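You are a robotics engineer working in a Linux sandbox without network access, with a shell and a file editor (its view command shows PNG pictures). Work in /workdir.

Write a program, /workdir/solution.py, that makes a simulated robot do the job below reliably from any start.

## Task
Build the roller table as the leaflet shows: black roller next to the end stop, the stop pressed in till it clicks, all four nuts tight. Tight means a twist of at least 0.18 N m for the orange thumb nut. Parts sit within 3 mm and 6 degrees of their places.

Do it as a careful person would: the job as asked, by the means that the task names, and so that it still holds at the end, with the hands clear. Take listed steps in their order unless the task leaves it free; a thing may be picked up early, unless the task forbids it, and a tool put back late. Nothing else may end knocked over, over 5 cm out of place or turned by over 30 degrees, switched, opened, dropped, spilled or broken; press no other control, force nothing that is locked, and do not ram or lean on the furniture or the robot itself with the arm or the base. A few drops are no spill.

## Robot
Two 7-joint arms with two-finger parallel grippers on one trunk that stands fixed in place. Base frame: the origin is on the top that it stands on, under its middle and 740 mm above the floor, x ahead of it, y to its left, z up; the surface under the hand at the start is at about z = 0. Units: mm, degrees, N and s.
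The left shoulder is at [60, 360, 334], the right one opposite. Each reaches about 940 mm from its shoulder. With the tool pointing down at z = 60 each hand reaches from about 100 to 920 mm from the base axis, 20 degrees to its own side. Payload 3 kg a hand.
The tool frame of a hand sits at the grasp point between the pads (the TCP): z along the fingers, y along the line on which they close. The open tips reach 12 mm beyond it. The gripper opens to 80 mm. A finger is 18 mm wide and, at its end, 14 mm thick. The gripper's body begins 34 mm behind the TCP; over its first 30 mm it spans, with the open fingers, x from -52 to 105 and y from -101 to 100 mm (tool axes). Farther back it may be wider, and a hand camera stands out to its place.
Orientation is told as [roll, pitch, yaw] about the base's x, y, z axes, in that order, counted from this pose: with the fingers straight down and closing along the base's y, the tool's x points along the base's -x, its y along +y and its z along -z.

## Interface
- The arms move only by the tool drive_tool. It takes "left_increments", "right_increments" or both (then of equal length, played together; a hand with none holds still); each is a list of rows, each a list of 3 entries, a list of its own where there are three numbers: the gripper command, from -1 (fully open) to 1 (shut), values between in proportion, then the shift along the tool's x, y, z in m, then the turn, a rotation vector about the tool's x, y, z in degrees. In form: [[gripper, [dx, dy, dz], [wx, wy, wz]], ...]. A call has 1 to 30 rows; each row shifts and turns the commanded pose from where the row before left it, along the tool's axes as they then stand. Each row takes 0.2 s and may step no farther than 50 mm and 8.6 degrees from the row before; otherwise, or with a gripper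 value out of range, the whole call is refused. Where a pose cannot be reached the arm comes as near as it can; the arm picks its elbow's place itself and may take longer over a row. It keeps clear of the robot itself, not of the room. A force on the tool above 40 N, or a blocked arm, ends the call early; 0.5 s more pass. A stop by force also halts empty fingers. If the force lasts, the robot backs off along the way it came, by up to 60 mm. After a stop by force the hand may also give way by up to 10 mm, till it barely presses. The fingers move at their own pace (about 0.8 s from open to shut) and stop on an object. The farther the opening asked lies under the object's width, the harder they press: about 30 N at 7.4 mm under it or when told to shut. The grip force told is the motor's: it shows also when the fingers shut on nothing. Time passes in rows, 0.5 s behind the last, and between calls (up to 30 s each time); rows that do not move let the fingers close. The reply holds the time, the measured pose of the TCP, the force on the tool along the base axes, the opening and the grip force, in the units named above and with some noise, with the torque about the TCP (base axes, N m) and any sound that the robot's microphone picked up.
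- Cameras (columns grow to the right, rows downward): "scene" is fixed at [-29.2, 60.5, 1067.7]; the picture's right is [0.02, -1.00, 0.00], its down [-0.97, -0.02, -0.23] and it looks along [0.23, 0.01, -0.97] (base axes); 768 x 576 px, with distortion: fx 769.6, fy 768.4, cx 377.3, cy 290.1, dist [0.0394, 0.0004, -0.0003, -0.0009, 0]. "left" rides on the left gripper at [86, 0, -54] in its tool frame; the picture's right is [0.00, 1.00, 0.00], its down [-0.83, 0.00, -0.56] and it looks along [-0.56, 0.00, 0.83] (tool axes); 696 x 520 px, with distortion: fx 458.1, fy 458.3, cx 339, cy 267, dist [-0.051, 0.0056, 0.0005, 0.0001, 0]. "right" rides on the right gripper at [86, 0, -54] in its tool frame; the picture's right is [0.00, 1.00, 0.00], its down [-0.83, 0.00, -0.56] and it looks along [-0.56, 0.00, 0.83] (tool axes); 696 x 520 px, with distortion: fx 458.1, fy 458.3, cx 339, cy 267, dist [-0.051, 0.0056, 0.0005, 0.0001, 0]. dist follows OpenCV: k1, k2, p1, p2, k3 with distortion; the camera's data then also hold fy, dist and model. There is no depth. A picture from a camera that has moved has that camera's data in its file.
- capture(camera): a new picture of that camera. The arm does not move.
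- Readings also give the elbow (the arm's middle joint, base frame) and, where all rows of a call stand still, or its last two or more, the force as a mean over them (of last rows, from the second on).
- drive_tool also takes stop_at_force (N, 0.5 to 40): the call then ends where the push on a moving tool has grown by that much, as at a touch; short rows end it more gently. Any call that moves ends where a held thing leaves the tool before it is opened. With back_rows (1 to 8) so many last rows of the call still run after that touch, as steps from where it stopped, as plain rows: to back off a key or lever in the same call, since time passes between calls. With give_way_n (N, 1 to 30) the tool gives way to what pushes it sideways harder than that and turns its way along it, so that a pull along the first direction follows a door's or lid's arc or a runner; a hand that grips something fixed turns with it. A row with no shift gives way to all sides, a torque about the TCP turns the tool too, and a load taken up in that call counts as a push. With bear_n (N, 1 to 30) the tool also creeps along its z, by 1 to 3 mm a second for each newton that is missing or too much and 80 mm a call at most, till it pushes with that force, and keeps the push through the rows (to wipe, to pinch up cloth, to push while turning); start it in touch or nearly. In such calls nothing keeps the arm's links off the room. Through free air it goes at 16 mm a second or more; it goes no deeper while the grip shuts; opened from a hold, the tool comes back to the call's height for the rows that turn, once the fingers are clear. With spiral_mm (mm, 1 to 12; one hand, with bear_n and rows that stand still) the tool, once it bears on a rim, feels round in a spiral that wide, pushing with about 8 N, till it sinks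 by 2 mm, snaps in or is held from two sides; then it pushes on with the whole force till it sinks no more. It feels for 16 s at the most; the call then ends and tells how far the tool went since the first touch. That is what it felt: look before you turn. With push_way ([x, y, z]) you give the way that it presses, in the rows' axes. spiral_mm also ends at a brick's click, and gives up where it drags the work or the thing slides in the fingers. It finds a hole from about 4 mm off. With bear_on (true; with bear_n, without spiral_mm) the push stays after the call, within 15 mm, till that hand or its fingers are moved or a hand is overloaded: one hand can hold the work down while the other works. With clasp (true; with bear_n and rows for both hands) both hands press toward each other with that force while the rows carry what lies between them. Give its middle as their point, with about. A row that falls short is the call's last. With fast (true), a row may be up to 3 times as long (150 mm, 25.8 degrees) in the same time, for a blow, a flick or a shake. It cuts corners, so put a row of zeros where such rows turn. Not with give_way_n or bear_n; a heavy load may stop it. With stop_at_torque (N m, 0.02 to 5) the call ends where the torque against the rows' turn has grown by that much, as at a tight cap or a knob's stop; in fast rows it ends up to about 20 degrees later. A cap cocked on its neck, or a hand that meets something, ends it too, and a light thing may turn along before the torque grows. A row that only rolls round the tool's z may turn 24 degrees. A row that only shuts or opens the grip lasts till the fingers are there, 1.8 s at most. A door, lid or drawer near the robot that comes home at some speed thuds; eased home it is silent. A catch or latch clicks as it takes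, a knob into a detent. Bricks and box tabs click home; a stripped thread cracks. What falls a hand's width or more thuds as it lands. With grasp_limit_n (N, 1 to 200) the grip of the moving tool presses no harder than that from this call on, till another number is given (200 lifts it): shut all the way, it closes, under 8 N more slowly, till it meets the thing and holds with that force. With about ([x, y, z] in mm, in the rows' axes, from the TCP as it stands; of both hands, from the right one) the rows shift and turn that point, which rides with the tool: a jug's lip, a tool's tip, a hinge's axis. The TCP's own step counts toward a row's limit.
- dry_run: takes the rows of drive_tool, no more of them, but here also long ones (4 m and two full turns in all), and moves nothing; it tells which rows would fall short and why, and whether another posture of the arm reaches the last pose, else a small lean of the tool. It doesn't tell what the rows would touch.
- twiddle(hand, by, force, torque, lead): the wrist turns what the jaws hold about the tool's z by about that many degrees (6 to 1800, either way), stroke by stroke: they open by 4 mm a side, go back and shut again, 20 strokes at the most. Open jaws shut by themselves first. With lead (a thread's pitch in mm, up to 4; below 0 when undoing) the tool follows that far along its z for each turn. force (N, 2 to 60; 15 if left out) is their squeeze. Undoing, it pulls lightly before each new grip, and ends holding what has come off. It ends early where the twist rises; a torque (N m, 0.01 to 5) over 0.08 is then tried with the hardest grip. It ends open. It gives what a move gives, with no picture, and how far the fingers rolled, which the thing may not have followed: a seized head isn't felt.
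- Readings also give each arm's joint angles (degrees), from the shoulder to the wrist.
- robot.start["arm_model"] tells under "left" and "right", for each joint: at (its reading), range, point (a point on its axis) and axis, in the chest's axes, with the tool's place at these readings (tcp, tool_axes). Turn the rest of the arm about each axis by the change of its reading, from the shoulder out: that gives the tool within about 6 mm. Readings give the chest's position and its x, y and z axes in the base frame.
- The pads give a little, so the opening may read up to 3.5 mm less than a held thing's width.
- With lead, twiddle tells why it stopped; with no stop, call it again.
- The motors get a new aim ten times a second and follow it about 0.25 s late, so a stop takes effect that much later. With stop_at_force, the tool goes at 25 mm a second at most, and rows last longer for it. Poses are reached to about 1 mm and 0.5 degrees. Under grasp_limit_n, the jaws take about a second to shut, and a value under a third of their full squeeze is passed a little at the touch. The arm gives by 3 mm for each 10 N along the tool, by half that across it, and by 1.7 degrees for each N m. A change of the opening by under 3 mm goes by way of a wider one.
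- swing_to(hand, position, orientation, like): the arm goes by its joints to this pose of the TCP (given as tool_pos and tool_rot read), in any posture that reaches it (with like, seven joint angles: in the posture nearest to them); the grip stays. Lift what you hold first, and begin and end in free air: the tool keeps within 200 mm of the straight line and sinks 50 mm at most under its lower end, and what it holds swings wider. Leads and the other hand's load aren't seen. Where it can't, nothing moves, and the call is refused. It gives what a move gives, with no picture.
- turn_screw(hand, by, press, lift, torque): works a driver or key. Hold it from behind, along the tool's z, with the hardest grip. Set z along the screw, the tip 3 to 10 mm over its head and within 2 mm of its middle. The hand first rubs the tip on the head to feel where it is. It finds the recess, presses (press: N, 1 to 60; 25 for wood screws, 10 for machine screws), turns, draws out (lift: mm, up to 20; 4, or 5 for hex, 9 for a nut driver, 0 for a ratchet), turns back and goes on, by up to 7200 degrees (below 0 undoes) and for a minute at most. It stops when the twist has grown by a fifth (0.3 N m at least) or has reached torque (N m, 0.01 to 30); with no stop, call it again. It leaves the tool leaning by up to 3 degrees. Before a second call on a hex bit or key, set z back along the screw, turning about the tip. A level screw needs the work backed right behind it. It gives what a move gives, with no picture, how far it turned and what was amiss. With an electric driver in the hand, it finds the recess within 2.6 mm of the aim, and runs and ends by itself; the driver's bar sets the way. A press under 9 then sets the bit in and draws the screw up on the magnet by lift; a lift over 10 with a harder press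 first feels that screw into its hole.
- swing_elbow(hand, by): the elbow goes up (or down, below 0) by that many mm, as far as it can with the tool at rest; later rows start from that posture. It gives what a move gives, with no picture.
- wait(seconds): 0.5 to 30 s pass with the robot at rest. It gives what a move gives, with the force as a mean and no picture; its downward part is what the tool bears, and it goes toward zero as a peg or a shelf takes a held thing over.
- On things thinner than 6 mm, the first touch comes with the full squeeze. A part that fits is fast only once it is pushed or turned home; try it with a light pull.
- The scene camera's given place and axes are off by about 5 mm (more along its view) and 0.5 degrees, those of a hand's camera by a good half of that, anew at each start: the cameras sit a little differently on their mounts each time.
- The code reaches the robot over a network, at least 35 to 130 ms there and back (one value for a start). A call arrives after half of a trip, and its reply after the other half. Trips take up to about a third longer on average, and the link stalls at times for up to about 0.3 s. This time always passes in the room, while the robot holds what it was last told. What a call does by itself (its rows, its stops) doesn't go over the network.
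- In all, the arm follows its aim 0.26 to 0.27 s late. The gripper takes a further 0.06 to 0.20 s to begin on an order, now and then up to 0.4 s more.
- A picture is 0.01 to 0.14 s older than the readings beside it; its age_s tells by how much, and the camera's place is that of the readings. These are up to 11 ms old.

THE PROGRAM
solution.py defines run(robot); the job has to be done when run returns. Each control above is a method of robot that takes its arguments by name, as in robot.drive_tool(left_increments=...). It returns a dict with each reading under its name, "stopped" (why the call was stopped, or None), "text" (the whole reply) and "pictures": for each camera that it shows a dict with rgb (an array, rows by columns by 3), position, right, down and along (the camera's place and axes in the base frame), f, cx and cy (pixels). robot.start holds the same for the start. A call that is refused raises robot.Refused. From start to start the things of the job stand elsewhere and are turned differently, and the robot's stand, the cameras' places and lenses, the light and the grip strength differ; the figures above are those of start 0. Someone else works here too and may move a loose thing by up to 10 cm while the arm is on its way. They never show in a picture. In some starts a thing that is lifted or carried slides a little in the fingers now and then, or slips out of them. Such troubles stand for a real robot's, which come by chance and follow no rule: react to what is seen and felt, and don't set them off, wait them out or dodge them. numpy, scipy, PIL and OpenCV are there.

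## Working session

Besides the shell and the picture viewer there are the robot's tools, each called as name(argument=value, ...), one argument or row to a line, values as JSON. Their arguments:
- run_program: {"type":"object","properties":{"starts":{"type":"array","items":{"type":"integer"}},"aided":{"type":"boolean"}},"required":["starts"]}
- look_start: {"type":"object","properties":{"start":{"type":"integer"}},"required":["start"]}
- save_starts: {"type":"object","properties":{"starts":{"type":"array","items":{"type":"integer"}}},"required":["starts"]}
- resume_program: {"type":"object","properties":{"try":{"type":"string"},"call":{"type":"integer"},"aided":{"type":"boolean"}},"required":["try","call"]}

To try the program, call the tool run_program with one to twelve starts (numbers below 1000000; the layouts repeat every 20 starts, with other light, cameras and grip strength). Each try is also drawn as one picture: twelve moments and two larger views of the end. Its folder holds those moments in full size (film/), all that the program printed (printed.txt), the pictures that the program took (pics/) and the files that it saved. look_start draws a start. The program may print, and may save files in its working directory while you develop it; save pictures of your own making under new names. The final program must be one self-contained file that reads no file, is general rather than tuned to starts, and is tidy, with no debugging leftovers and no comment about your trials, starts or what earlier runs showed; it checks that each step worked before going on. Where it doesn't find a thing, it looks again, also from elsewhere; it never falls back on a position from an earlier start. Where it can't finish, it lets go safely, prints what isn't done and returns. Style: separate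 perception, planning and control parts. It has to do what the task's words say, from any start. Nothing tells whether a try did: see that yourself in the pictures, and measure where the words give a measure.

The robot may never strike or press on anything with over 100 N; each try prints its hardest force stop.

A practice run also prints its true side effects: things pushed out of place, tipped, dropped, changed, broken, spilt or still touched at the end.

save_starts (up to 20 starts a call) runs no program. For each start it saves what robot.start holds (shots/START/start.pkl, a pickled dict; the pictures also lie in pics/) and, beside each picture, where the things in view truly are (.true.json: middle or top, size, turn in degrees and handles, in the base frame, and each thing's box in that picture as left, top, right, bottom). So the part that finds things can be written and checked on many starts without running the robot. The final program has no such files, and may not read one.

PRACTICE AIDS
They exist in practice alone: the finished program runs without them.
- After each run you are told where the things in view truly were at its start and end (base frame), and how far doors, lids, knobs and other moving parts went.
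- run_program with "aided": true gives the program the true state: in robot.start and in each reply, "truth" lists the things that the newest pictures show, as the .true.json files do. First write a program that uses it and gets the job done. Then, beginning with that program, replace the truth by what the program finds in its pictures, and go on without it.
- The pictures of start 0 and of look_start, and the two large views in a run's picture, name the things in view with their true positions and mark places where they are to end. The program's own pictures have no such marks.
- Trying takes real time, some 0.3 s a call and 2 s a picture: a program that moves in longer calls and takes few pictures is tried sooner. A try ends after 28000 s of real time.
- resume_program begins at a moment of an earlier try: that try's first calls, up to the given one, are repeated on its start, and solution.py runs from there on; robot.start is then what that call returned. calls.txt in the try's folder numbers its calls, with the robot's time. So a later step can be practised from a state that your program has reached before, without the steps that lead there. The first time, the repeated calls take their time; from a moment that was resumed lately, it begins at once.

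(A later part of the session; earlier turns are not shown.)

```bash
cd /workdir && cat src/p3_see.py
```

```text
# ======================================================================================
# Perception
# ======================================================================================

CAMERA_TILT = 34.2
CAMERA_MOUNT = pose((86, 0, -54), turn(Y, -CAMERA_TILT) @ turn(Z, 90))

# Each paint under white light: hue, leeway of the hue, least and greatest saturation.  Hue and
# saturation are the angle and length of (log red/green, log blue/green).
PAINTS = {
    "green": (-108, 24, 0.35, 9),
    "pink": (14, 25, 0.45, 9),
    "purple": (65, 25, 0.27, 9),
    "orange": (-56, 22, 0.58, 9),
    "wood": (-58, 28, 0.17, 0.8),
    "silver": (0, 180, 0, 0.24),
    "black": (0, 180, 0, 0.5),
}
BRIGHT, DARK = 130, 58      # every picture is scaled to the first; black paint stays under the second


@dataclass(eq=False)
class Thing:
    shape: Shape
    place: np.ndarray

    @property
    def middle(self):
        return self.place[:3, 3]


@dataclass
class Fit:
    place: np.ndarray
    support: float      # share of the edge points that should show and do
    count: int          # edge points that should show
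    firmness: np.ndarray  # turns a change of the pose into the misfit that it would cause


class Camera:
    """What is known of one hand camera: how it sits on the tool, and what grey looks like to it."""

    def __init__(self):
        self.mount = CAMERA_MOUNT
        self.grey = None


class View:
    """One picture with the pose of the tool that took it."""

    def __init__(self, picture, camera, tool, gap):
        self.camera, self.tool = camera, tool
        self.focal = np.array([picture["f"], picture.get("fy", picture["f"])])
        self.centre = np.array([picture["cx"], picture["cy"]])
        self.lens = np.array(picture.get("dist", np.zeros(5)), float)
        image = cv2.GaussianBlur(np.asarray(picture["rgb"], np.float32), (0, 0), 0.7)
        if camera.grey is None:
            camera.grey = np.median(image[::4, ::4].reshape(-1, 3), axis=0)
        image /= np.float32(camera.grey)
        self.image = image * np.float32(BRIGHT / np.percentile(image[::4, ::4].mean(2), 70))
        self.size = np.array(image.shape[1::-1])
        self.fingers = np.array([np.sort([np.array(low) * (1, s, 1), np.array(high) * (1, s, 1)], axis=0)
                                 for s in (-1, 1) for low, high in (
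                                     ((-10, gap / 2, -14), (10, gap / 2 + 15, 12.5)),
                                     ((-12, gap / 2 + 7, -60), (12, gap / 2 + 32, -3)))])

    @property
    def place(self):
        return self.tool @ self.camera.mount

    def project(self, points):
        seen = apply(inv(self.place), points)
        x, y = (seen[:, :2] / np.maximum(seen[:, 2:], 1)).T
        k1, k2, p1, p2, k3 = self.lens
        r = np.minimum(x * x + y * y, 2)
        gain = 1 + r * (k1 + r * (k2 + r * k3))
        bent = np.c_[x * gain + 2 * p1 * x * y + p2 * (r + 2 * x * x),
                     y * gain + 2 * p2 * x * y + p1 * (r + 2 * y * y)]
        return bent * self.focal + self.centre

    def ground(self, pixels, height):
        """Where the sights through these pixels meet the level plane at that height."""
        flat = (np.array(pixels, float).reshape(-1, 1, 2) - self.centre) / self.focal
        flat = cv2.undistortPoints(flat, np.eye(3), self.lens).reshape(-1, 2)
        ways = np.c_[flat, np.ones(len(flat))] @ self.place[:3, :3].T
        eye = self.place[:3, 3]
        return eye + ways * ((height - eye[2]) / np.minimum(ways[:, 2:], -0.05))

    def shows(self, points, others=()):
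        """Tells for each point whether it is in the picture and not behind a finger or a thing."""
        pixels, eye = self.project(points), self.place[:3, 3]
        shown = (pixels > 5).all(1) & (pixels < self.size - 6).all(1)
        shown &= (points - eye) @ self.place[:3, 2] > 20
        shown &= ~sights_blocked(self.camera.mount[:3, 3], apply(inv(self.tool), points), self.fingers, 1.0)
        for thing in others:
            back = inv(thing.place)
            shown[shown] &= ~thing.shape.hides(apply(back, eye), apply(back, points[shown]), 1.0)
        return shown

    def colours(self, pixels):
        pixels = np.float32(pixels)
        return cv2.remap(self.image, pixels[..., 0], pixels[..., 1], cv2.INTER_CUBIC,
                         borderMode=cv2.BORDER_REPLICATE)


def has_paint(colours, paint, vivid=1.0):
    red, green, blue = np.moveaxis(np.log(np.maximum(colours, 0) + 3), -1, 0)
    hue, leeway, least, most = PAINTS[paint]
    chroma = (red - green + 1j * (blue - green)) * np.exp(-1j * np.radians(hue))
    good = (np.abs(np.angle(chroma, deg=True)) <= leeway) & (least * vivid <= abs(chroma)) & (abs(chroma) < most)
    if paint == "black":
        return good & (colours.mean(-1) < DARK)
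    return good & (colours.max(-1) > (DARK if paint == "silver" else 20))


def paint_share(thing, view, others=()):
    """The share of the thing's visible skin that has its paint; None if too little shows."""
    points = apply(thing.place, thing.shape.skin[:, 0])
    normals = thing.shape.skin[:, 1] @ thing.place[:3, :3].T
    shown = ((unit(view.place[:3, 3] - points) * normals).sum(1) > 0.4) & view.shows(points, others)
    if shown.sum() < 3:
        return None
    return has_paint(view.colours(view.project(points[shown])[None]), thing.shape.paint).mean()


class EdgeScan:
    """The picture's edges across the outline that a thing would have at a guessed pose."""

    def __init__(self, shape, place, view, others, spread, extra):
        points, tangents = shape.outline(apply(inv(place), view.place[:3, 3]))
        shown = view.shows(apply(place, points), others)
        points, tangents = points[shown], tangents[shown]
        pixels = view.project(apply(place, points))
        along = view.project(apply(place, points + 0.1 * tangents)) - pixels
        long_enough = norm(along, axis=1) > 0.02
        self.points, self.pixels, along = points[long_enough], pixels[long_enough], unit(along[long_enough])
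        self.view, self.place, self.across = view, place, np.c_[-along[:, 1], along[:, 0]]
        self.slopes = np.stack([self.moved(nudged(place, 0.01 * d)) / 0.01 for d in np.eye(6)], axis=1)
        reach = min(60, np.ceil((np.abs(self.slopes) @ spread).max(initial=0) + extra))
        self.offsets = np.arange(-reach - 1, reach + 1.1, 0.5)
        self.peaks = self.fine = np.zeros((0, len(self.offsets)))
        if len(self.points):
            line = self.pixels[:, None] + self.offsets[:, None] * self.across[:, None]
            profile = sum(view.colours(line + k * along[:, None]) for k in (-2, 0, 2)) / 3
            steep = norm(np.gradient(profile, axis=1), axis=2) * 2
            steep *= np.sqrt(120 / (np.abs(profile).mean(2) + 20))
            before, after = np.roll(steep, 1, axis=1), np.roll(steep, -1, axis=1)
            peak = (steep >= before) & (steep > after)
            peak[:, :2] = peak[:, -2:] = False
            self.peaks = np.where(peak, steep ** 2 / (steep ** 2 + 5.0 ** 2), 0)
            self.fine = self.offsets + 0.25 * (before - after) / np.minimum(before - 2 * steep + after, -1e-6)
            self.steep = np.where(peak, steep, 0)

    def moved(self, place):
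        """How far each outline point moves across its edge if the thing is at that pose."""
        return ((self.view.project(apply(place, self.points)) - self.pixels) * self.across).sum(1)

    def votes(self, changes, blur):
        """How much edge lies under the outline after each of these changes of pose."""
        if not len(self.points):
            return np.zeros(len(changes))
        steps = np.arange(-int(2 * blur), int(2 * blur) + 1)
        near = ndimage.grey_dilation(self.peaks, structure=-(steps[None] / (2.0 * blur)) ** 2)
        near = np.maximum(near, 0)
        near[:, [0, -1]] = 0
        column = np.rint(2 * (changes @ self.slopes.T - self.offsets[0])).astype(int)
        return near[np.arange(len(near)), np.clip(column, 0, near.shape[1] - 1)].sum(1)

    def matches(self, width):
        """Offset and weight of the edge that best belongs to each outline point."""
        if not len(self.points):
            return np.zeros(0), np.zeros(0)
        rows = np.arange(len(self.points))
        best = (np.sqrt(self.steep) * np.exp(-0.5 * (self.offsets / width) ** 2)).argmax(1)
        offsets = self.fine[rows, best]
        return offsets, self.peaks[rows, best] / (1 + (offsets / (0.5 * width)) ** 2)


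def coarse_fit(shape, guess, views, spread, others=(), least=8):
    """The pose on a grid round the guess whose outline meets the most edges, and their share."""
    scans = [EdgeScan(shape, guess, view, others, spread, 3) for view in views]
    slopes = np.vstack([scan.slopes for scan in scans])
    if len(slopes) < least:
        return guess, 0.0
    travel = np.percentile(np.abs(slopes), 85, axis=0) * spread
    blur = 1.5
    while np.prod(2 * np.rint(travel / blur) + 1) > 3000:
        blur *= 1.2
    grids = [np.linspace(-s, s, 2 * int(n) + 1) if n else [0] for s, n in zip(spread, np.rint(travel / blur))]
    changes = np.array(list(itertools.product(*grids)))
    share = sum(scan.votes(changes, blur) for scan in scans) / len(slopes)
    best = np.argmax(share - 0.02 * ((changes / np.maximum(spread, 1e-6)) ** 2).sum(1))
    return nudged(guess, changes[best]), share[best]


def fit(shape, guess, views, spread, others=()):
    """Lays the shape's outline on the pictures' edges.

    spread tells how far the thing may be from the guess, along and about its own axes.
    """
    spread = np.array(spread, float)
    place, _ = coarse_fit(shape, guess, views, spread, others)
    trust = np.diag(0.6 / np.maximum(spread, 1e-4))
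    for width in (2.5, 1.8, 1.3, 1.3):
        scans = [EdgeScan(shape, place, view, others, 0 * spread, 2 * width) for view in views]
        offsets, weights = np.hstack([scan.matches(width) for scan in scans])
        root = np.sqrt(weights)
        rows = np.vstack([np.vstack([scan.slopes for scan in scans]) * root[:, None], trust])
        wanted = np.r_[offsets * root, trust @ change_between(place, guess)]
        place = nudged(place, np.linalg.lstsq(rows, wanted, rcond=None)[0])
    support = np.mean(weights > 0.25) if len(weights) else 0.0
    return Fit(place, support, len(weights), np.linalg.cholesky(rows.T @ rows).T)


def best_fit(shape, guesses, views, spread, others=(), least=20):
    """The best fit from several guesses, of which at least so many edge points must show."""
    spread = np.array(spread, float)
    rough = sorted((coarse_fit(shape, guess, views, spread, others, least) for guess in guesses),
                   key=lambda result: -result[1])
    return max((fit(shape, place, views, spread / 2, others) for place, _ in rough[:3]),
               key=lambda result: result.support * (result.count >= least))


def calibrate(camera, views, frame):
    """Works out how the camera sits on the tool from several views of the frame.

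    Returns the frame's pose, or None if the views do not agree on it.
    """
    for spread in ((8, 8, 6, 0.6, 0.6, 1.5), (1.5, 1.5, 1.5, 0.3, 0.3, 0.4)):
        fits = [(view, fit(FRAME, frame, [view], spread)) for view in views]
        seen = [(view.tool, inv(view.place) @ f.place, f.firmness) for view, f in fits if f.support > 0.55]
        if len(seen) < 3:
            return None

        def unpack(values):
            return nudged(CAMERA_MOUNT, values[:6]), at(values[6], values[7], 0, values[8])

        def misfit(values):
            mount, place = unpack(values)
            return np.concatenate([firmness @ change_between(tool @ mount @ relative, place)
                                   for tool, relative, firmness in seen] + [values[:6] / (8, 8, 8, 1, 1, 1)])

        camera.mount, frame = unpack(least_squares(misfit, np.r_[np.zeros(6), frame[:2, 3], yaw_of(frame)]).x)
    return frame if fit(FRAME, frame, views, (0.3, 0.3, 0, 0, 0, 0.1)).support > 0.6 else None


def blobs(view, paint, height, least, most):
    """Patches of a paint with an area between least and most, as points on a level plane."""
    pixel_area = ((view.place[2, 3] - height) / view.focal[0]) ** 2
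    patches = []
    for vivid in (1.0, 1.5):
        mask = cv2.morphologyEx(np.uint8(has_paint(view.image, paint, vivid)), cv2.MORPH_OPEN, np.ones((3, 3)))
        count, labels, stats, _ = cv2.connectedComponentsWithStats(mask)
        patches += [view.ground(np.argwhere(labels == label)[::3, ::-1], height) for label in range(1, count)
                    if least < stats[label, cv2.CC_STAT_AREA] * pixel_area < most]
    return patches


def ground_edges(view, height, yaw, cell=2.0):
    """Edge strength across and along the direction yaw, on a grid over a level plane."""
    middle = view.ground([view.centre], height)[0]
    steps = np.arange(-1, 1, cell / (0.85 * norm(view.place[:3, 3] - middle))) * 0.85 * norm(view.place[:3, 3] - middle)
    grid = apply(at(*middle, yaw), np.stack(np.meshgrid(steps, steps, [0]), axis=-1)[:, :, 0])
    pixels = view.project(grid.reshape(-1, 3)).reshape(*grid.shape[:2], 2)
    flat = view.colours(pixels) * (pixels > 0).all(2, keepdims=True) * (pixels < view.size).all(2, keepdims=True)
    inside = ndimage.minimum_filter(flat.sum(2) > 0, 3)
    across, along = (norm(slope, axis=2) * inside for slope in np.gradient(flat, axis=(0, 1)))
    return grid, [np.maximum(a - b, 0) / (a + 6) for a, b in ((across, along), (along, across))]


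def strongest(scores, grid, yaw, apart):
    """The local peaks of a score over a ground grid, as (score, pose)."""
    peaks = np.argwhere((scores == ndimage.maximum_filter(scores, apart)) & (scores > 0.2))
    return [(scores[i, j], at(*grid[i, j, :2], 0, yaw)) for i, j in peaks]


def distinct(seeds, apart, most):
    """The best-scoring poses that lie well apart."""
    kept = []
    for _, place in sorted(seeds, key=lambda seed: -seed[0]):
        if len(kept) < most and all(norm(place[:3, 3] - other[:3, 3]) > apart for other in kept):
            kept.append(place)
    return kept


def roller_seeds(view):
    """Places where two edges run side by side, a roller's width apart, between two ends."""
    seeds = []
    for yaw in range(0, 180, 9):
        grid, (across, along) = ground_edges(view, 19, yaw)
        sides = ndimage.uniform_filter1d(ndimage.maximum_filter1d(across, 3, axis=0), 29, axis=1)
        ends = ndimage.uniform_filter1d(ndimage.maximum_filter1d(along, 3, axis=1), 11, axis=0)
        sides = np.minimum(np.roll(sides, 7, axis=0), np.roll(sides, -7, axis=0))
        ends = np.minimum(np.roll(ends, 17, axis=1), np.roll(ends, -17, axis=1))
        seeds += strongest(np.sqrt(np.maximum(sides * ends, 0)), grid, yaw, 9)
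    return distinct(seeds, 14, 40)


def level_under(view, shape, place, others):
    """The height of what a thing lies on: a board if there is wood round it, else the table."""
    length = np.abs(shape.edges[:, 0, 0]).max()
    ring = np.array([(x * length, y * (shape.width / 2 + 7), 0) for x in np.linspace(-0.8, 0.8, 7) for y in (-1, 1)])
    ring = apply(at(*place[:2, 3], BOARD_TOP, yaw_of(place)), ring)
    ring = ring[view.shows(ring, [*others, Thing(shape, place)])]
    on_board = len(ring) and has_paint(view.colours(view.project(ring)[None]), "wood").mean() > 0.3
    return BOARD_TOP if on_board else 0


def confirmed(shape, result, view, others):
    """The thing, if the fit's edges and the paint inside them bear it out."""
    thing = Thing(shape, result.place)
    share = paint_share(thing, view, others)
    return thing if result.count >= 25 and result.support > 0.55 and share is not None and share > 0.5 else None


def find_parts(view, shape, others):
    """All loose parts of one shape that the view shows, apart from the known other things."""
    if shape in (BLACK, SILVER):
        seeds = [[place] for place in roller_seeds(view)]
    else:
        seeds = []
        for points in blobs(view, shape.paint, BOARD_TOP + 1.3 * shape.rest, 150, 2500 if shape is NUT else 12000):
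            centre, sides, yaw = cv2.minAreaRect(np.float32(points[:, :2]))
            yaws = {RAIL: [yaw + 90 * (sides[0] < sides[1])], STOP: range(0, 180, 15), NUT: [0]}[shape]
            seeds.append([at(*centre, 0, yaw) for yaw in yaws])
    found = []
    for guesses in seeds:
        middle = raised(guesses[0], BOARD_TOP + shape.rest)
        known = [*others, *found]
        if not view.shows(middle[None, :3, 3], known)[0] or clearance(middle[None, :3, 3], known) < 8:
            continue
        height = level_under(view, shape, middle, known) + shape.rest
        spread = (8, 8, 0, 0, 0, {NUT: 0, RAIL: 2}.get(shape, 8))
        thing = confirmed(shape, best_fit(shape, [raised(g, height) for g in guesses], [view], spread, known),
                          view, known)
        if thing and clearance(thing.middle[None], known) > 8:
            found.append(thing)
    return found


def find_frame(view, others=()):
    """The frame's pose, searched for round every green patch that could be its socket."""
    fits = [best_fit(FRAME, [at(*points.mean(0)[:2], 0, yaw) @ pose(-SOCKET_X * X) for yaw in range(0, 360, 6)],
                     [view], (12, 14, 0, 0, 0, 3), others, least=150)
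            for points in blobs(view, "green", 36, 300, 6000)]
    fits = [fit(FRAME, f.place, [view], (3, 3, 5, 0, 0, 0.5), others) for f in fits if f.count > 100]
    best = max(fits, key=lambda f: f.support * f.count, default=None)
    return at(*best.place[:2, 3], 0, yaw_of(best.place)) if best and best.support > 0.5 else None


def find_leaflet(views, others):
    """The leaflet, searched for along the longest straight edges on the table."""
    seeds = []
    for view, yaw in itertools.product(views, range(-135, -44, 3)):
        grid, (across, _) = ground_edges(view, 4, yaw, 3.0)
        seeds += strongest(ndimage.uniform_filter1d(ndimage.maximum_filter1d(across, 2, axis=0), 70, axis=1),
                           grid, yaw, (7, 70))
    seeds = [seed for seed in seeds if clearance(raised(seed[1], 10)[None, :3, 3], others) > 30]
    guesses = [place @ pose(slide * X) for place in distinct(seeds, 50, 14) for slide in range(-180, 181, 60)]
    result = best_fit(LEAFLET, guesses, views, (32, 8, 0, 0, 0, 3), others, least=90) if guesses else None
    return Thing(LEAFLET, result.place) if result and result.count > 90 and result.support > 0.5 else None


def clearance(points, things):
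    """The least distance of any of the points from any of the things."""
    return min((thing.shape.gaps(apply(inv(thing.place), points)).min() for thing in things), default=np.inf)



def find_in_hand(view, load):
    """The held part's pose in the tool's axes; it is taken to have slid only where that is plain."""
    guess = view.tool @ load.place
    result = fit(load.shape, guess, [view], (7, 1, 7, 0, 9, 0))
    change = change_between(guess, result.place)
    if abs(change[2]) < 1.5 and abs(change[4]) < (1 if load.shape is RAIL else 4):
        result = fit(load.shape, guess @ pose(change[0] * X), [view], (2, 1, 0, 0, 0, 0.3 * (load.shape is RAIL)))
    return inv(view.tool) @ result.place if result.support > 0.4 else load.place


class Scene:
    """What stands where, as last seen."""

    def __init__(self, shoulders):
        self.posts = [Thing(STAND, np.eye(4)), *(Thing(FOOT, at(x, y, 0)) for x, y, _ in shoulders)]
        self.frame = self.leaflet = None
        self.loose, self.built = [], []
        self.spots = []     # places that picked-up parts have left free

    def things(self, without=None):
        everything = (*self.posts, self.frame, self.leaflet, *self.built, *self.loose)
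        return [thing for thing in everything if thing and thing is not without]

    def parts(self, shape):
        return [part for part in self.loose if part.shape is shape]

    def add_parts(self, view):
        for shape in (RAIL, STOP, NUT, BLACK, SILVER):
            self.loose += find_parts(view, shape, self.things())

    def take_stock(self, view):
        """Brings everything up to date that a view from above shows."""
        if not self.track_frame(view):
            place = find_frame(view)
            if place is not None:
                self.move_frame(place)
        self.loose = [part for part in self.loose
                      if not view.shows(apply(part.place, part.shape.edges[:, 0]), self.posts).all()]
        self.add_parts(view)

    def move_frame(self, place):
        shift = place @ inv(self.frame.place)
        for thing in (self.frame, *self.built):
            thing.place = shift @ thing.place

    def track_frame(self, view, *in_front):
        """Follows the frame where it has moved a little; tells whether it was found."""
        result = fit(FRAME, self.frame.place, [view], (3, 3, 0, 0, 0, 1), [*self.built, *in_front])
        found = result.count > 30 and result.support > 0.5
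        if found:
            self.move_frame(result.place)
        return found

    def refit(self, part, view):
        """Measures a loose part from close by; forgets it, and tells so, if it is not there."""
        shape, others = part.shape, self.things(part)
        other_level = BOARD_TOP * np.sign(BOARD_TOP / 2 + shape.rest - part.middle[2])
        for place in (part.place, raised(part.place, other_level)):
            result = fit(shape, place, [view], (6, 6, 0, 0, 0, {NUT: 0, RAIL: 2}.get(shape, 7)), others)
            if confirmed(shape, result, view, others):
                part.place = result.place
                return True
        self.loose.remove(part)
        return False

    def take_away(self, part):
        """Notes that a part was picked up, and what could lie in its place."""
        self.loose.remove(part)
        if part.shape is RAIL:
            self.spots += [Thing(NUT, part.place @ at(x, 0, NUT.rest - RAIL.rest)) for x in (-80, -40, 0, 40, 80)]
        elif part.shape in (BLACK, SILVER):
            self.spots.append(Thing(SILVER, part.place))

    def free_spots(self, part):
        """Free places in which a part would lie still, the nearest first."""
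        spots = [spot.place for spot in self.spots
                 if spot.shape is part.shape and clearance(spot.middle[None], self.things()) > 40]
        return sorted(spots, key=lambda spot: norm(spot[:3, 3] - part.middle))

    def accept(self, shape, seat, view):
        """Counts a part as built in if the view shows it in its seat."""
        place = self.frame.place @ seat
        result = fit(shape, place, [view], (3, 3, 4, 0, 4 * (shape is not NUT), 0), [self.frame, *self.built])
        ends = shape.edges[:, 0]
        sits = result.support > 0.45 and norm(apply(result.place, ends) - apply(place, ends), axis=1).max() < 2.8
        (self.built if sits else self.loose).append(Thing(shape, place if sits else result.place))
        return sits
```

```bash
cd /workdir && cat src/p4_plan.py src/p5_control.py
```

```text
# ======================================================================================
# Planning
# ======================================================================================

DOWN = np.diag([-1.0, 1.0, -1.0])       # the tool's axes with the fingers straight down
FINGER_TIP = 12                         # beyond the tool's origin
STANDOFF = 50                           # the hand looks at a part from this far before its grip
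LIFT = 12                               # straight up, out of a cradle
FIRST_TURN = 100                        # takes a nut onto its thread
TILTS = (0, 10, -10, 15, 20, 25, 30, 35, 40)
NUT_TILTS = (0,)


@dataclass
class Handling:
    """How one kind of part is held and put in."""
    tips: float         # height of the lowest fingertip in the part's axes
    touch: float        # the pads bear on the part up to this far over the tips
    opening: float      # of the fingers on their way to the part
    release: float      # opening that lets it go
    entry: float        # height over its seat at which the part first meets the frame
    push: float         # force that ends its way down
    length: float = 50  # a grip this far off its middle is as bad as a tilt of 12 degrees
    headings: tuple = (0, 180)
    slides: tuple = (0,)
    leans: tuple = (0,)


ROLLING = Handling(-3.7, 7.4, 42, 28.5, 13, 5, 12, slides=(0, -10, -17, -22), leans=(16, 12, 8, 4, 0))
HANDLING = {
    STOP: Handling(5, 20, 36, 26, 14, 20),
    BLACK: ROLLING,
    SILVER: ROLLING,
    RAIL: Handling(-3.5, 9.5, 40, 28, 21, 5, slides=(4, 40, -40, 76)),
    NUT: Handling(-7.5, 12.5, 42, 33, 9, 3, headings=tuple(range(0, 360, 15))),
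}


def skin_of(low, high, step):
    """Points spread over the faces of a block."""
    axes = [np.linspace(a, b, int(np.ceil((b - a) / step)) + 1) for a, b in zip(low, high)]
    points = np.array(list(itertools.product(*axes)))
    return points[((points == low) | (points == high)).any(1)]


PALM = np.vstack([skin_of((-22, -101, -50), (22, 101, -34), 9), skin_of((-22, -101, -108), (22, 101, -50), 22),
                  skin_of((-53, -20, -82), (-22, 20, -45), 12), skin_of((22, -15, -98), (112, 15, -49), 14),
                  [turn(Z, angle) @ (47, 0, z) for angle in range(0, 360, 30) for z in range(-260, -107, 25)]])
PAD = np.array(list(itertools.product(np.linspace(-9, 9, 13), [0], np.linspace(-8, FINGER_TIP, 15))))


def finger_points(gap):
    profile = ((0, 12), (7, 12), (14.3, 12), (14.3, 6), (14.3, 0), (14.3, -6), (20, -14), (26, -22), (26, -34))
    return np.array([(x, s * (gap / 2 + y), z) for x in (-9, 0, 9) for s in (-1, 1) for y, z in profile])


def part_points(thing):
    return apply(thing.place, np.vstack([thing.shape.edges[::2, 0], thing.shape.skin[:, 0]]))


def grip_pose(handling, tilt, slide):
    """The tool's pose in the part's axes, with the pads' bearing patch at slide along the part."""
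    rotation = turn(Y, tilt) @ DOWN
    pad = PAD @ rotation.T
    bearing = pad[pad[:, 2] <= pad[:, 2].min() + handling.touch]
    shift = (-slide - bearing[:, 0].mean(), 0, handling.tips - pad[:, 2].min())
    return pose(shift, rotation)


def backed(tool, distance):
    return tool @ pose(-distance * Z)


def aimed(target, distance, pitch, yaw):
    """The tool's pose from which its camera looks at a point."""
    rotation = turn(Z, yaw) @ turn(Y, pitch) @ DOWN
    return pose(target - rotation @ apply(CAMERA_MOUNT, distance * Z), rotation)


def between(a, b, step, angle=8.0):
    """Evenly spaced poses on the straight way from a to b, without a."""
    change = change_between(a, b)
    count = int(max(1, np.ceil(norm(change[:3]) / step), np.ceil(norm(change[3:]) / angle)))
    return [nudged(a, change * (i + 1) / count) for i in range(count)]


class Linkage:
    """The kinematics of one arm."""

    def __init__(self, start, side):
        model = start["arm_model"][side]
        chest = pose(start["chest position"], np.transpose(start["chest axes"]))
        self.readings, self.limits = np.array(model["at"]), np.array(model["range"])
        self.points, self.axes = apply(chest, model["point"]), unit(np.array(model["axis"]) @ chest[:3, :3].T)
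        self.tool = chest @ pose(model["tcp"], np.transpose(model["tool_axes"]))
        self.shoulder = self.points[0]

    def chain(self, joints):
        """The tool's pose, and a point and the axis of each joint."""
        moved, points, axes = np.eye(4), [], []
        for point, axis, angle in zip(self.points, self.axes, joints - self.readings):
            points.append(apply(moved, point))
            axes.append(moved[:3, :3] @ axis)
            rotation = turn(axis, angle)
            moved = moved @ pose(point - rotation @ point, rotation)
        return moved @ self.tool, np.array(points), np.array(axes)

    def solve(self, tool, near=None):
        """Joint angles for a pose, elbow up or else like the angles near; None if there are none."""
        if near is None:
            away = tool[:3, 3] - self.shoulder
            near = np.array([np.degrees(np.arctan2(away[1], away[0])) * self.axes[0, 2], 0, 0, 135, 0, 45, 0])
            now, _, axes = self.chain(near)
            roll = yaw_of(inv(now) @ tool) * np.sign(axes[6] @ now[:3, 2])
            near[6] = (roll - self.limits[6].mean() + 180) % 360 - 180 + self.limits[6].mean()
        joints = np.array(near, float)
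        for _ in range(20):
            now, points, axes = self.chain(joints)
            error = np.r_[(tool - now)[:3, 3] / 300, cv2.Rodrigues(tool[:3, :3] @ now[:3, :3].T)[0].ravel()]
            if norm(error) < 1e-3:
                return joints
            slopes = np.vstack([np.cross(axes, now[:3, 3] - points).T / 300, axes.T]) * (np.arange(7) != 2)
            step = slopes.T @ np.linalg.solve(slopes @ slopes.T + 1e-4 * np.eye(6), error)
            joints += np.degrees(step) * min(1, 0.5 / np.abs(step).max())
        return None

    def slack(self, joints):
        """How far the joints are from their ends; the elbow alone may come close to its end."""
        if joints is None:
            return -np.inf
        return (np.minimum(joints - self.limits[:, 0], self.limits[:, 1] - joints) - (8, 8, 8, 0, 8, 8, 8)).min()

    def over(self, tool, height):
        """The pose raised to a height, and drawn outward if the arm cannot fold so far."""
        outward = unit((tool[:3, 3] - self.shoulder) * (1, 1, 0))
        for distance in range(0, 121, 15):
            above = pose(distance * outward) @ raised(tool, max(0, height - tool[2, 3]))
            joints = self.solve(above)
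            if self.slack(joints) > (2 if height > tool[2, 3] else 0):
                return above, joints
        return None, None

    def arc(self, start, end):
        """The tool's poses while all joints turn evenly from one set of angles to another."""
        ends = self.chain(start)[0], self.chain(end)[0]
        count = int(1 + max(norm((ends[1] - ends[0])[:3, 3]) / 35, np.abs(end - start).max() / 7.5))
        return [self.chain(joints)[0] for joints in np.linspace(start, end, count + 1)[1:]]


@dataclass
class Transfer:
    """One way of taking a part to where it is to go."""
    cost: float
    side: str
    part: Thing
    heading: float      # the part is taken as if it were turned by this much
    grip: np.ndarray    # the tool's pose in the part's axes
    seat: np.ndarray    # the part's pose in the axes of what it is put on


class Planner:
    """Chooses grips and ways that the arms can reach and that keep clear of the scene."""

    def __init__(self, scene, linkages):
        self.scene, self.linkages = scene, linkages

    def room(self, tool, points, without=None):
        """How far these points of the hand stay from everything, the boards' cradles included."""
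        points = apply(tool, points)
        return min(points[:, 2].min() - CRADLE_TOP, clearance(points, self.scene.things(without)))

    def strain(self, side, tool, gap, squeeze, without=None):
        """The cost of having the tool at a pose; infinite if the arm or the hand does not fit."""
        slack = self.linkages[side].slack(self.linkages[side].solve(tool))
        if slack < 1.5 or clearance(apply(tool, finger_points(gap)), self.scene.things(without)) < squeeze:
            return np.inf
        room = self.room(tool, PALM, without)
        return np.inf if room < 3.5 else max(0, 7 - slack) / 2 + max(0, 12 - room) / 2

    def cost_of(self, side, stages, gap, squeeze, part):
        """The worst strain among some poses."""
        worst = 0.0
        for tool in stages:
            worst = max(worst, self.strain(side, tool, gap, squeeze, part))
            if worst == np.inf:
                break
        return worst

    def transfers(self, part, base, seat, building):
        """The ways to take a part to a seat on a base, the best first."""
        handling, found = HANDLING[part.shape], []
        threading = building and part.shape is NUT
        turns = range(0, FIRST_TURN + 1, 20) if threading else [0]
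        sides = [side for side, linkage in self.linkages.items() if part.middle[1] * np.sign(linkage.shoulder[1]) > -120]
        for side, tilt, slide in itertools.product(sides, NUT_TILTS if threading else TILTS, handling.slides):
            grip, least = grip_pose(handling, tilt, slide), abs(tilt) / 12 + abs(slide) / handling.length
            if sum(transfer.cost < least for transfer in found) > 8:
                continue
            takes, puts = [], []
            for heading in handling.headings:
                tool = part.place @ spin(Z, heading) @ grip
                stages = raised(tool, LIFT), tool, backed(tool, STANDOFF)
                takes.append((self.cost_of(side, stages, handling.opening, 1.5, part), heading, yaw_of(tool)))
            takes = sorted(take for take in takes if take[0] < np.inf)
            for heading, lean in itertools.product(handling.headings * bool(takes), handling.leans if building else [0]):
                place = seat @ spin(X, -lean) @ spin(Z, heading)
                stages = [raised(base @ place @ grip, handling.entry + 9)] + [base @ place @ spin(Z, -t) @ grip for t in turns]
                cost = self.cost_of(side, stages, part.shape.width - 1, 0.3, part) + (handling.leans[0] - lean) / 10
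                puts += [(cost, place, yaw_of(stages[0]))] * bool(cost < np.inf)
            for put_cost, place, put_yaw in puts:
                cost, heading = min((least + put_cost + cost + abs((put_yaw - yaw + 180) % 360 - 180) / 120, heading)
                                    for cost, heading, yaw in takes)
                found.append(Transfer(cost, side, part, heading, grip, place))
        return sorted(found, key=lambda transfer: transfer.cost)

    def relay_spots(self, part, seat):
        """The free places from which a part could go to its seat, the best first."""
        rated = []
        for spot in self.scene.free_spots(part)[:4]:
            onward = self.transfers(Thing(part.shape, spot), self.scene.frame.place, seat, True)
            rated += [(transfer.cost + norm(spot[:3, 3] - part.middle) / 200, spot) for transfer in onward[:1]]
        return [spot for _, spot in sorted(rated, key=lambda entry: entry[0])]

    def turning_room(self, side, tool, axis, joints=None):
        """How far the tool can go round an upright axis, anticlockwise and clockwise."""
        linkage, ends = self.linkages[side], []
        for way in (1, -1):
            angle, near = 0, linkage.solve(tool, joints)
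            while near is not None:
                turned = pose(axis) @ spin(Z, way * (angle + 6)) @ pose(-axis) @ tool
                near = linkage.solve(turned, near)
                if linkage.slack(near) < 2 or self.room(turned, PALM) < 8:
                    break
                angle += 6
            ends.append(angle)
        return ends

    def route(self, side, start, goal, points, without=None):
        """Poses that lead the hand from start to goal over everything; None if there is no way."""
        linkage = self.linkages[side]
        ends = [(tool[:3, 3], self.room(tool, points, without)) for tool in (start, goal)]

        def passable(tool):
            needed = min(16, *(room + 0.15 * norm(tool[:3, 3] - end) for end, room in ends))
            return self.room(tool, points, without) > needed - 1.5

        lowest = min(start[2, 3], goal[2, 3])
        for height in lowest + np.array([0, 25, 50, 75, 100, 130, 170, 220, 280]):
            (first, first_joints), (last, last_joints) = linkage.over(start, height), linkage.over(goal, height)
            if first is None or last is None:
                continue
            straights = between(start, first, 25), between(last, goal, 25)
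            poses = straights[0] + linkage.arc(first_joints, last_joints)[:-1] + [last] + straights[1]
            if all(map(passable, poses)) and all(linkage.slack(linkage.solve(p)) > 0 for p in sum(straights, [])):
                return poses
        return None

    def frame_views(self, side):
        """Poses that show the frame from different sides, to calibrate a camera by."""
        wanted = ((-90, 200, 34, 0), (-30, 180, 15, -45), (40, 180, 15, 45), (110, 200, 34, 0))
        poses = []
        for along, distance, pitch, yaw in wanted:
            target = apply(self.scene.frame.place, (along, 0, WALL_TOP))
            options = (aimed(target, distance + more, pitch + steeper, yaw)
                       for more, steeper in itertools.product((0, 40, 80), (0, 10, 20)))
            poses += itertools.islice((tool for tool in options if self.strain(side, tool, 80, 25) == 0
                                       and self.room(tool, PALM) > 25), 1)
        return poses


# ======================================================================================
# Control
# ======================================================================================

class Mishap(Exception):
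    """A step went wrong in a way that a fresh look may mend."""


class Link:
    """The robot and its latest readings."""

    def __init__(self, robot):
        self.robot, self.readings = robot, robot.start

    def call(self, name, **arguments):
        try:
            self.readings = getattr(self.robot, name)(**arguments)
        except self.robot.Refused as refusal:
            raise Mishap(f"the robot refused a move: {refusal}") from refusal
        return self.readings


class Arm:
    """One arm with its gripper and camera."""

    def __init__(self, link, side):
        self.link, self.side = link, side
        self.linkage, self.camera = Linkage(link.readings, side), Camera()
        self.opening = 80.0     # asked of the fingers
        self.load = None        # the held part, in the tool's axes

    def reading(self, name):
        return np.array(self.link.readings[f"{self.side}_{name}"], float)

    @property
    def tool(self):
        rotation = Rotation.from_euler("xyz", self.reading("tool_rot"), degrees=True).as_matrix()
        return pose(self.reading("tool_pos"), rotation @ DOWN)

    @property
    def gap(self):
        return float(self.reading("finger_gap"))

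    @property
    def carried(self):
        """The held part in the base's axes."""
        return Thing(self.load.shape, self.tool @ self.load.place)

    @property
    def twist(self):
        """The torque with which the tool turns what it holds about its z."""
        return -self.reading("ft_torque") @ self.tool[:3, 2]

    def outline(self, opening=0.0):
        """Points on the hand and its load, in the tool's axes."""
        load = [part_points(self.load)] if self.load else []
        return np.vstack([PALM, finger_points(max(self.gap, opening)), *load])

    def grips(self, shape):
        return shape.width - 3.5 < self.gap < shape.width + 1.2

    def look(self):
        picture = self.link.robot.capture(camera=self.side)["pictures"][self.side]
        return View(picture, self.camera, self.tool, self.gap)

    def row(self, change=(0, 0, 0, 0, 0, 0)):
        return [1 - self.opening / 40, [float(v) / 1000 for v in change[:3]], [float(v) for v in change[3:]]]

    def rows_through(self, poses, step=45.0, angle=8.4, start=None):
        stops = [self.tool if start is None else start]
        for goal in poses:
            stops += between(stops[-1], goal, step, angle)
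        return [self.row(change_between(a, b)) for a, b in zip(stops, stops[1:])]

    def rolls(self, angle, step):
        count = int(np.ceil(abs(angle) / step))
        return [self.row((0, 0, 0, 0, 0, angle / count)) for _ in range(count)]

    def drive(self, rows, **options):
        """Plays rows; tells whether they ran to their end."""
        for first in range(0, len(rows), 30):
            if self.link.call("drive_tool", **{f"{self.side}_increments": rows[first:first + 30]}, **options)["stopped"]:
                return False
        return True

    def follow(self, poses, step=45.0, **options):
        """Goes through poses in free air."""
        arrived = self.drive(self.rows_through(poses, step) + [self.row()], **options)
        if self.load and not self.grips(self.load.shape):
            raise Mishap(f"the {self.load.shape.name} slipped out of the fingers")
        if not arrived or norm(change_between(self.tool, poses[-1])) > 6:
            raise Mishap(f"the {self.side} hand was stopped on its way")

    def can_follow(self, poses):
        """Asks the robot whether the arm gets through these poses clear of itself."""
        stops = [self.tool, *poses]
        rows = [self.row(change_between(a, b)) for a, b in zip(stops, stops[1:])]
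        try:
            return f"{self.side} hand would fall short" not in self.link.robot.dry_run(**{f"{self.side}_increments": rows})
        except self.link.robot.Refused:
            return False

    def settle(self, goal, points, tolerance=0.3):
        """Comes to a pose, afresh if the joints stick short of it, till points on the tool lie true."""
        self.follow([goal])
        for _ in range(4):
            if norm((apply(self.tool, points) - apply(goal, points))[:, :2], axis=1).max() < tolerance:
                return
            self.drive(self.rows_through([pose((2, 2, 3)) @ goal, goal]))

    def lower(self, depth, step, force):
        """Goes straight down till it is pushed back; tells whether that happened."""
        return not self.drive(self.rows_through([raised(self.tool, -depth)], step), stop_at_force=force)

    def set_fingers(self, opening):
        self.opening = opening
        self.drive([self.row()])

    def let_go(self, opening):
        self.load = None
        self.set_fingers(opening)

    def rest(self):
        self.link.call("wait", seconds=0.5)

    def take_posture(self, joints):
        """Turns the joints to other angles for the same pose of the tool."""
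        self.link.call("swing_to", hand=self.side, position=self.reading("tool_pos").tolist(),
                       orientation=self.reading("tool_rot").tolist(), like=joints.tolist())
```

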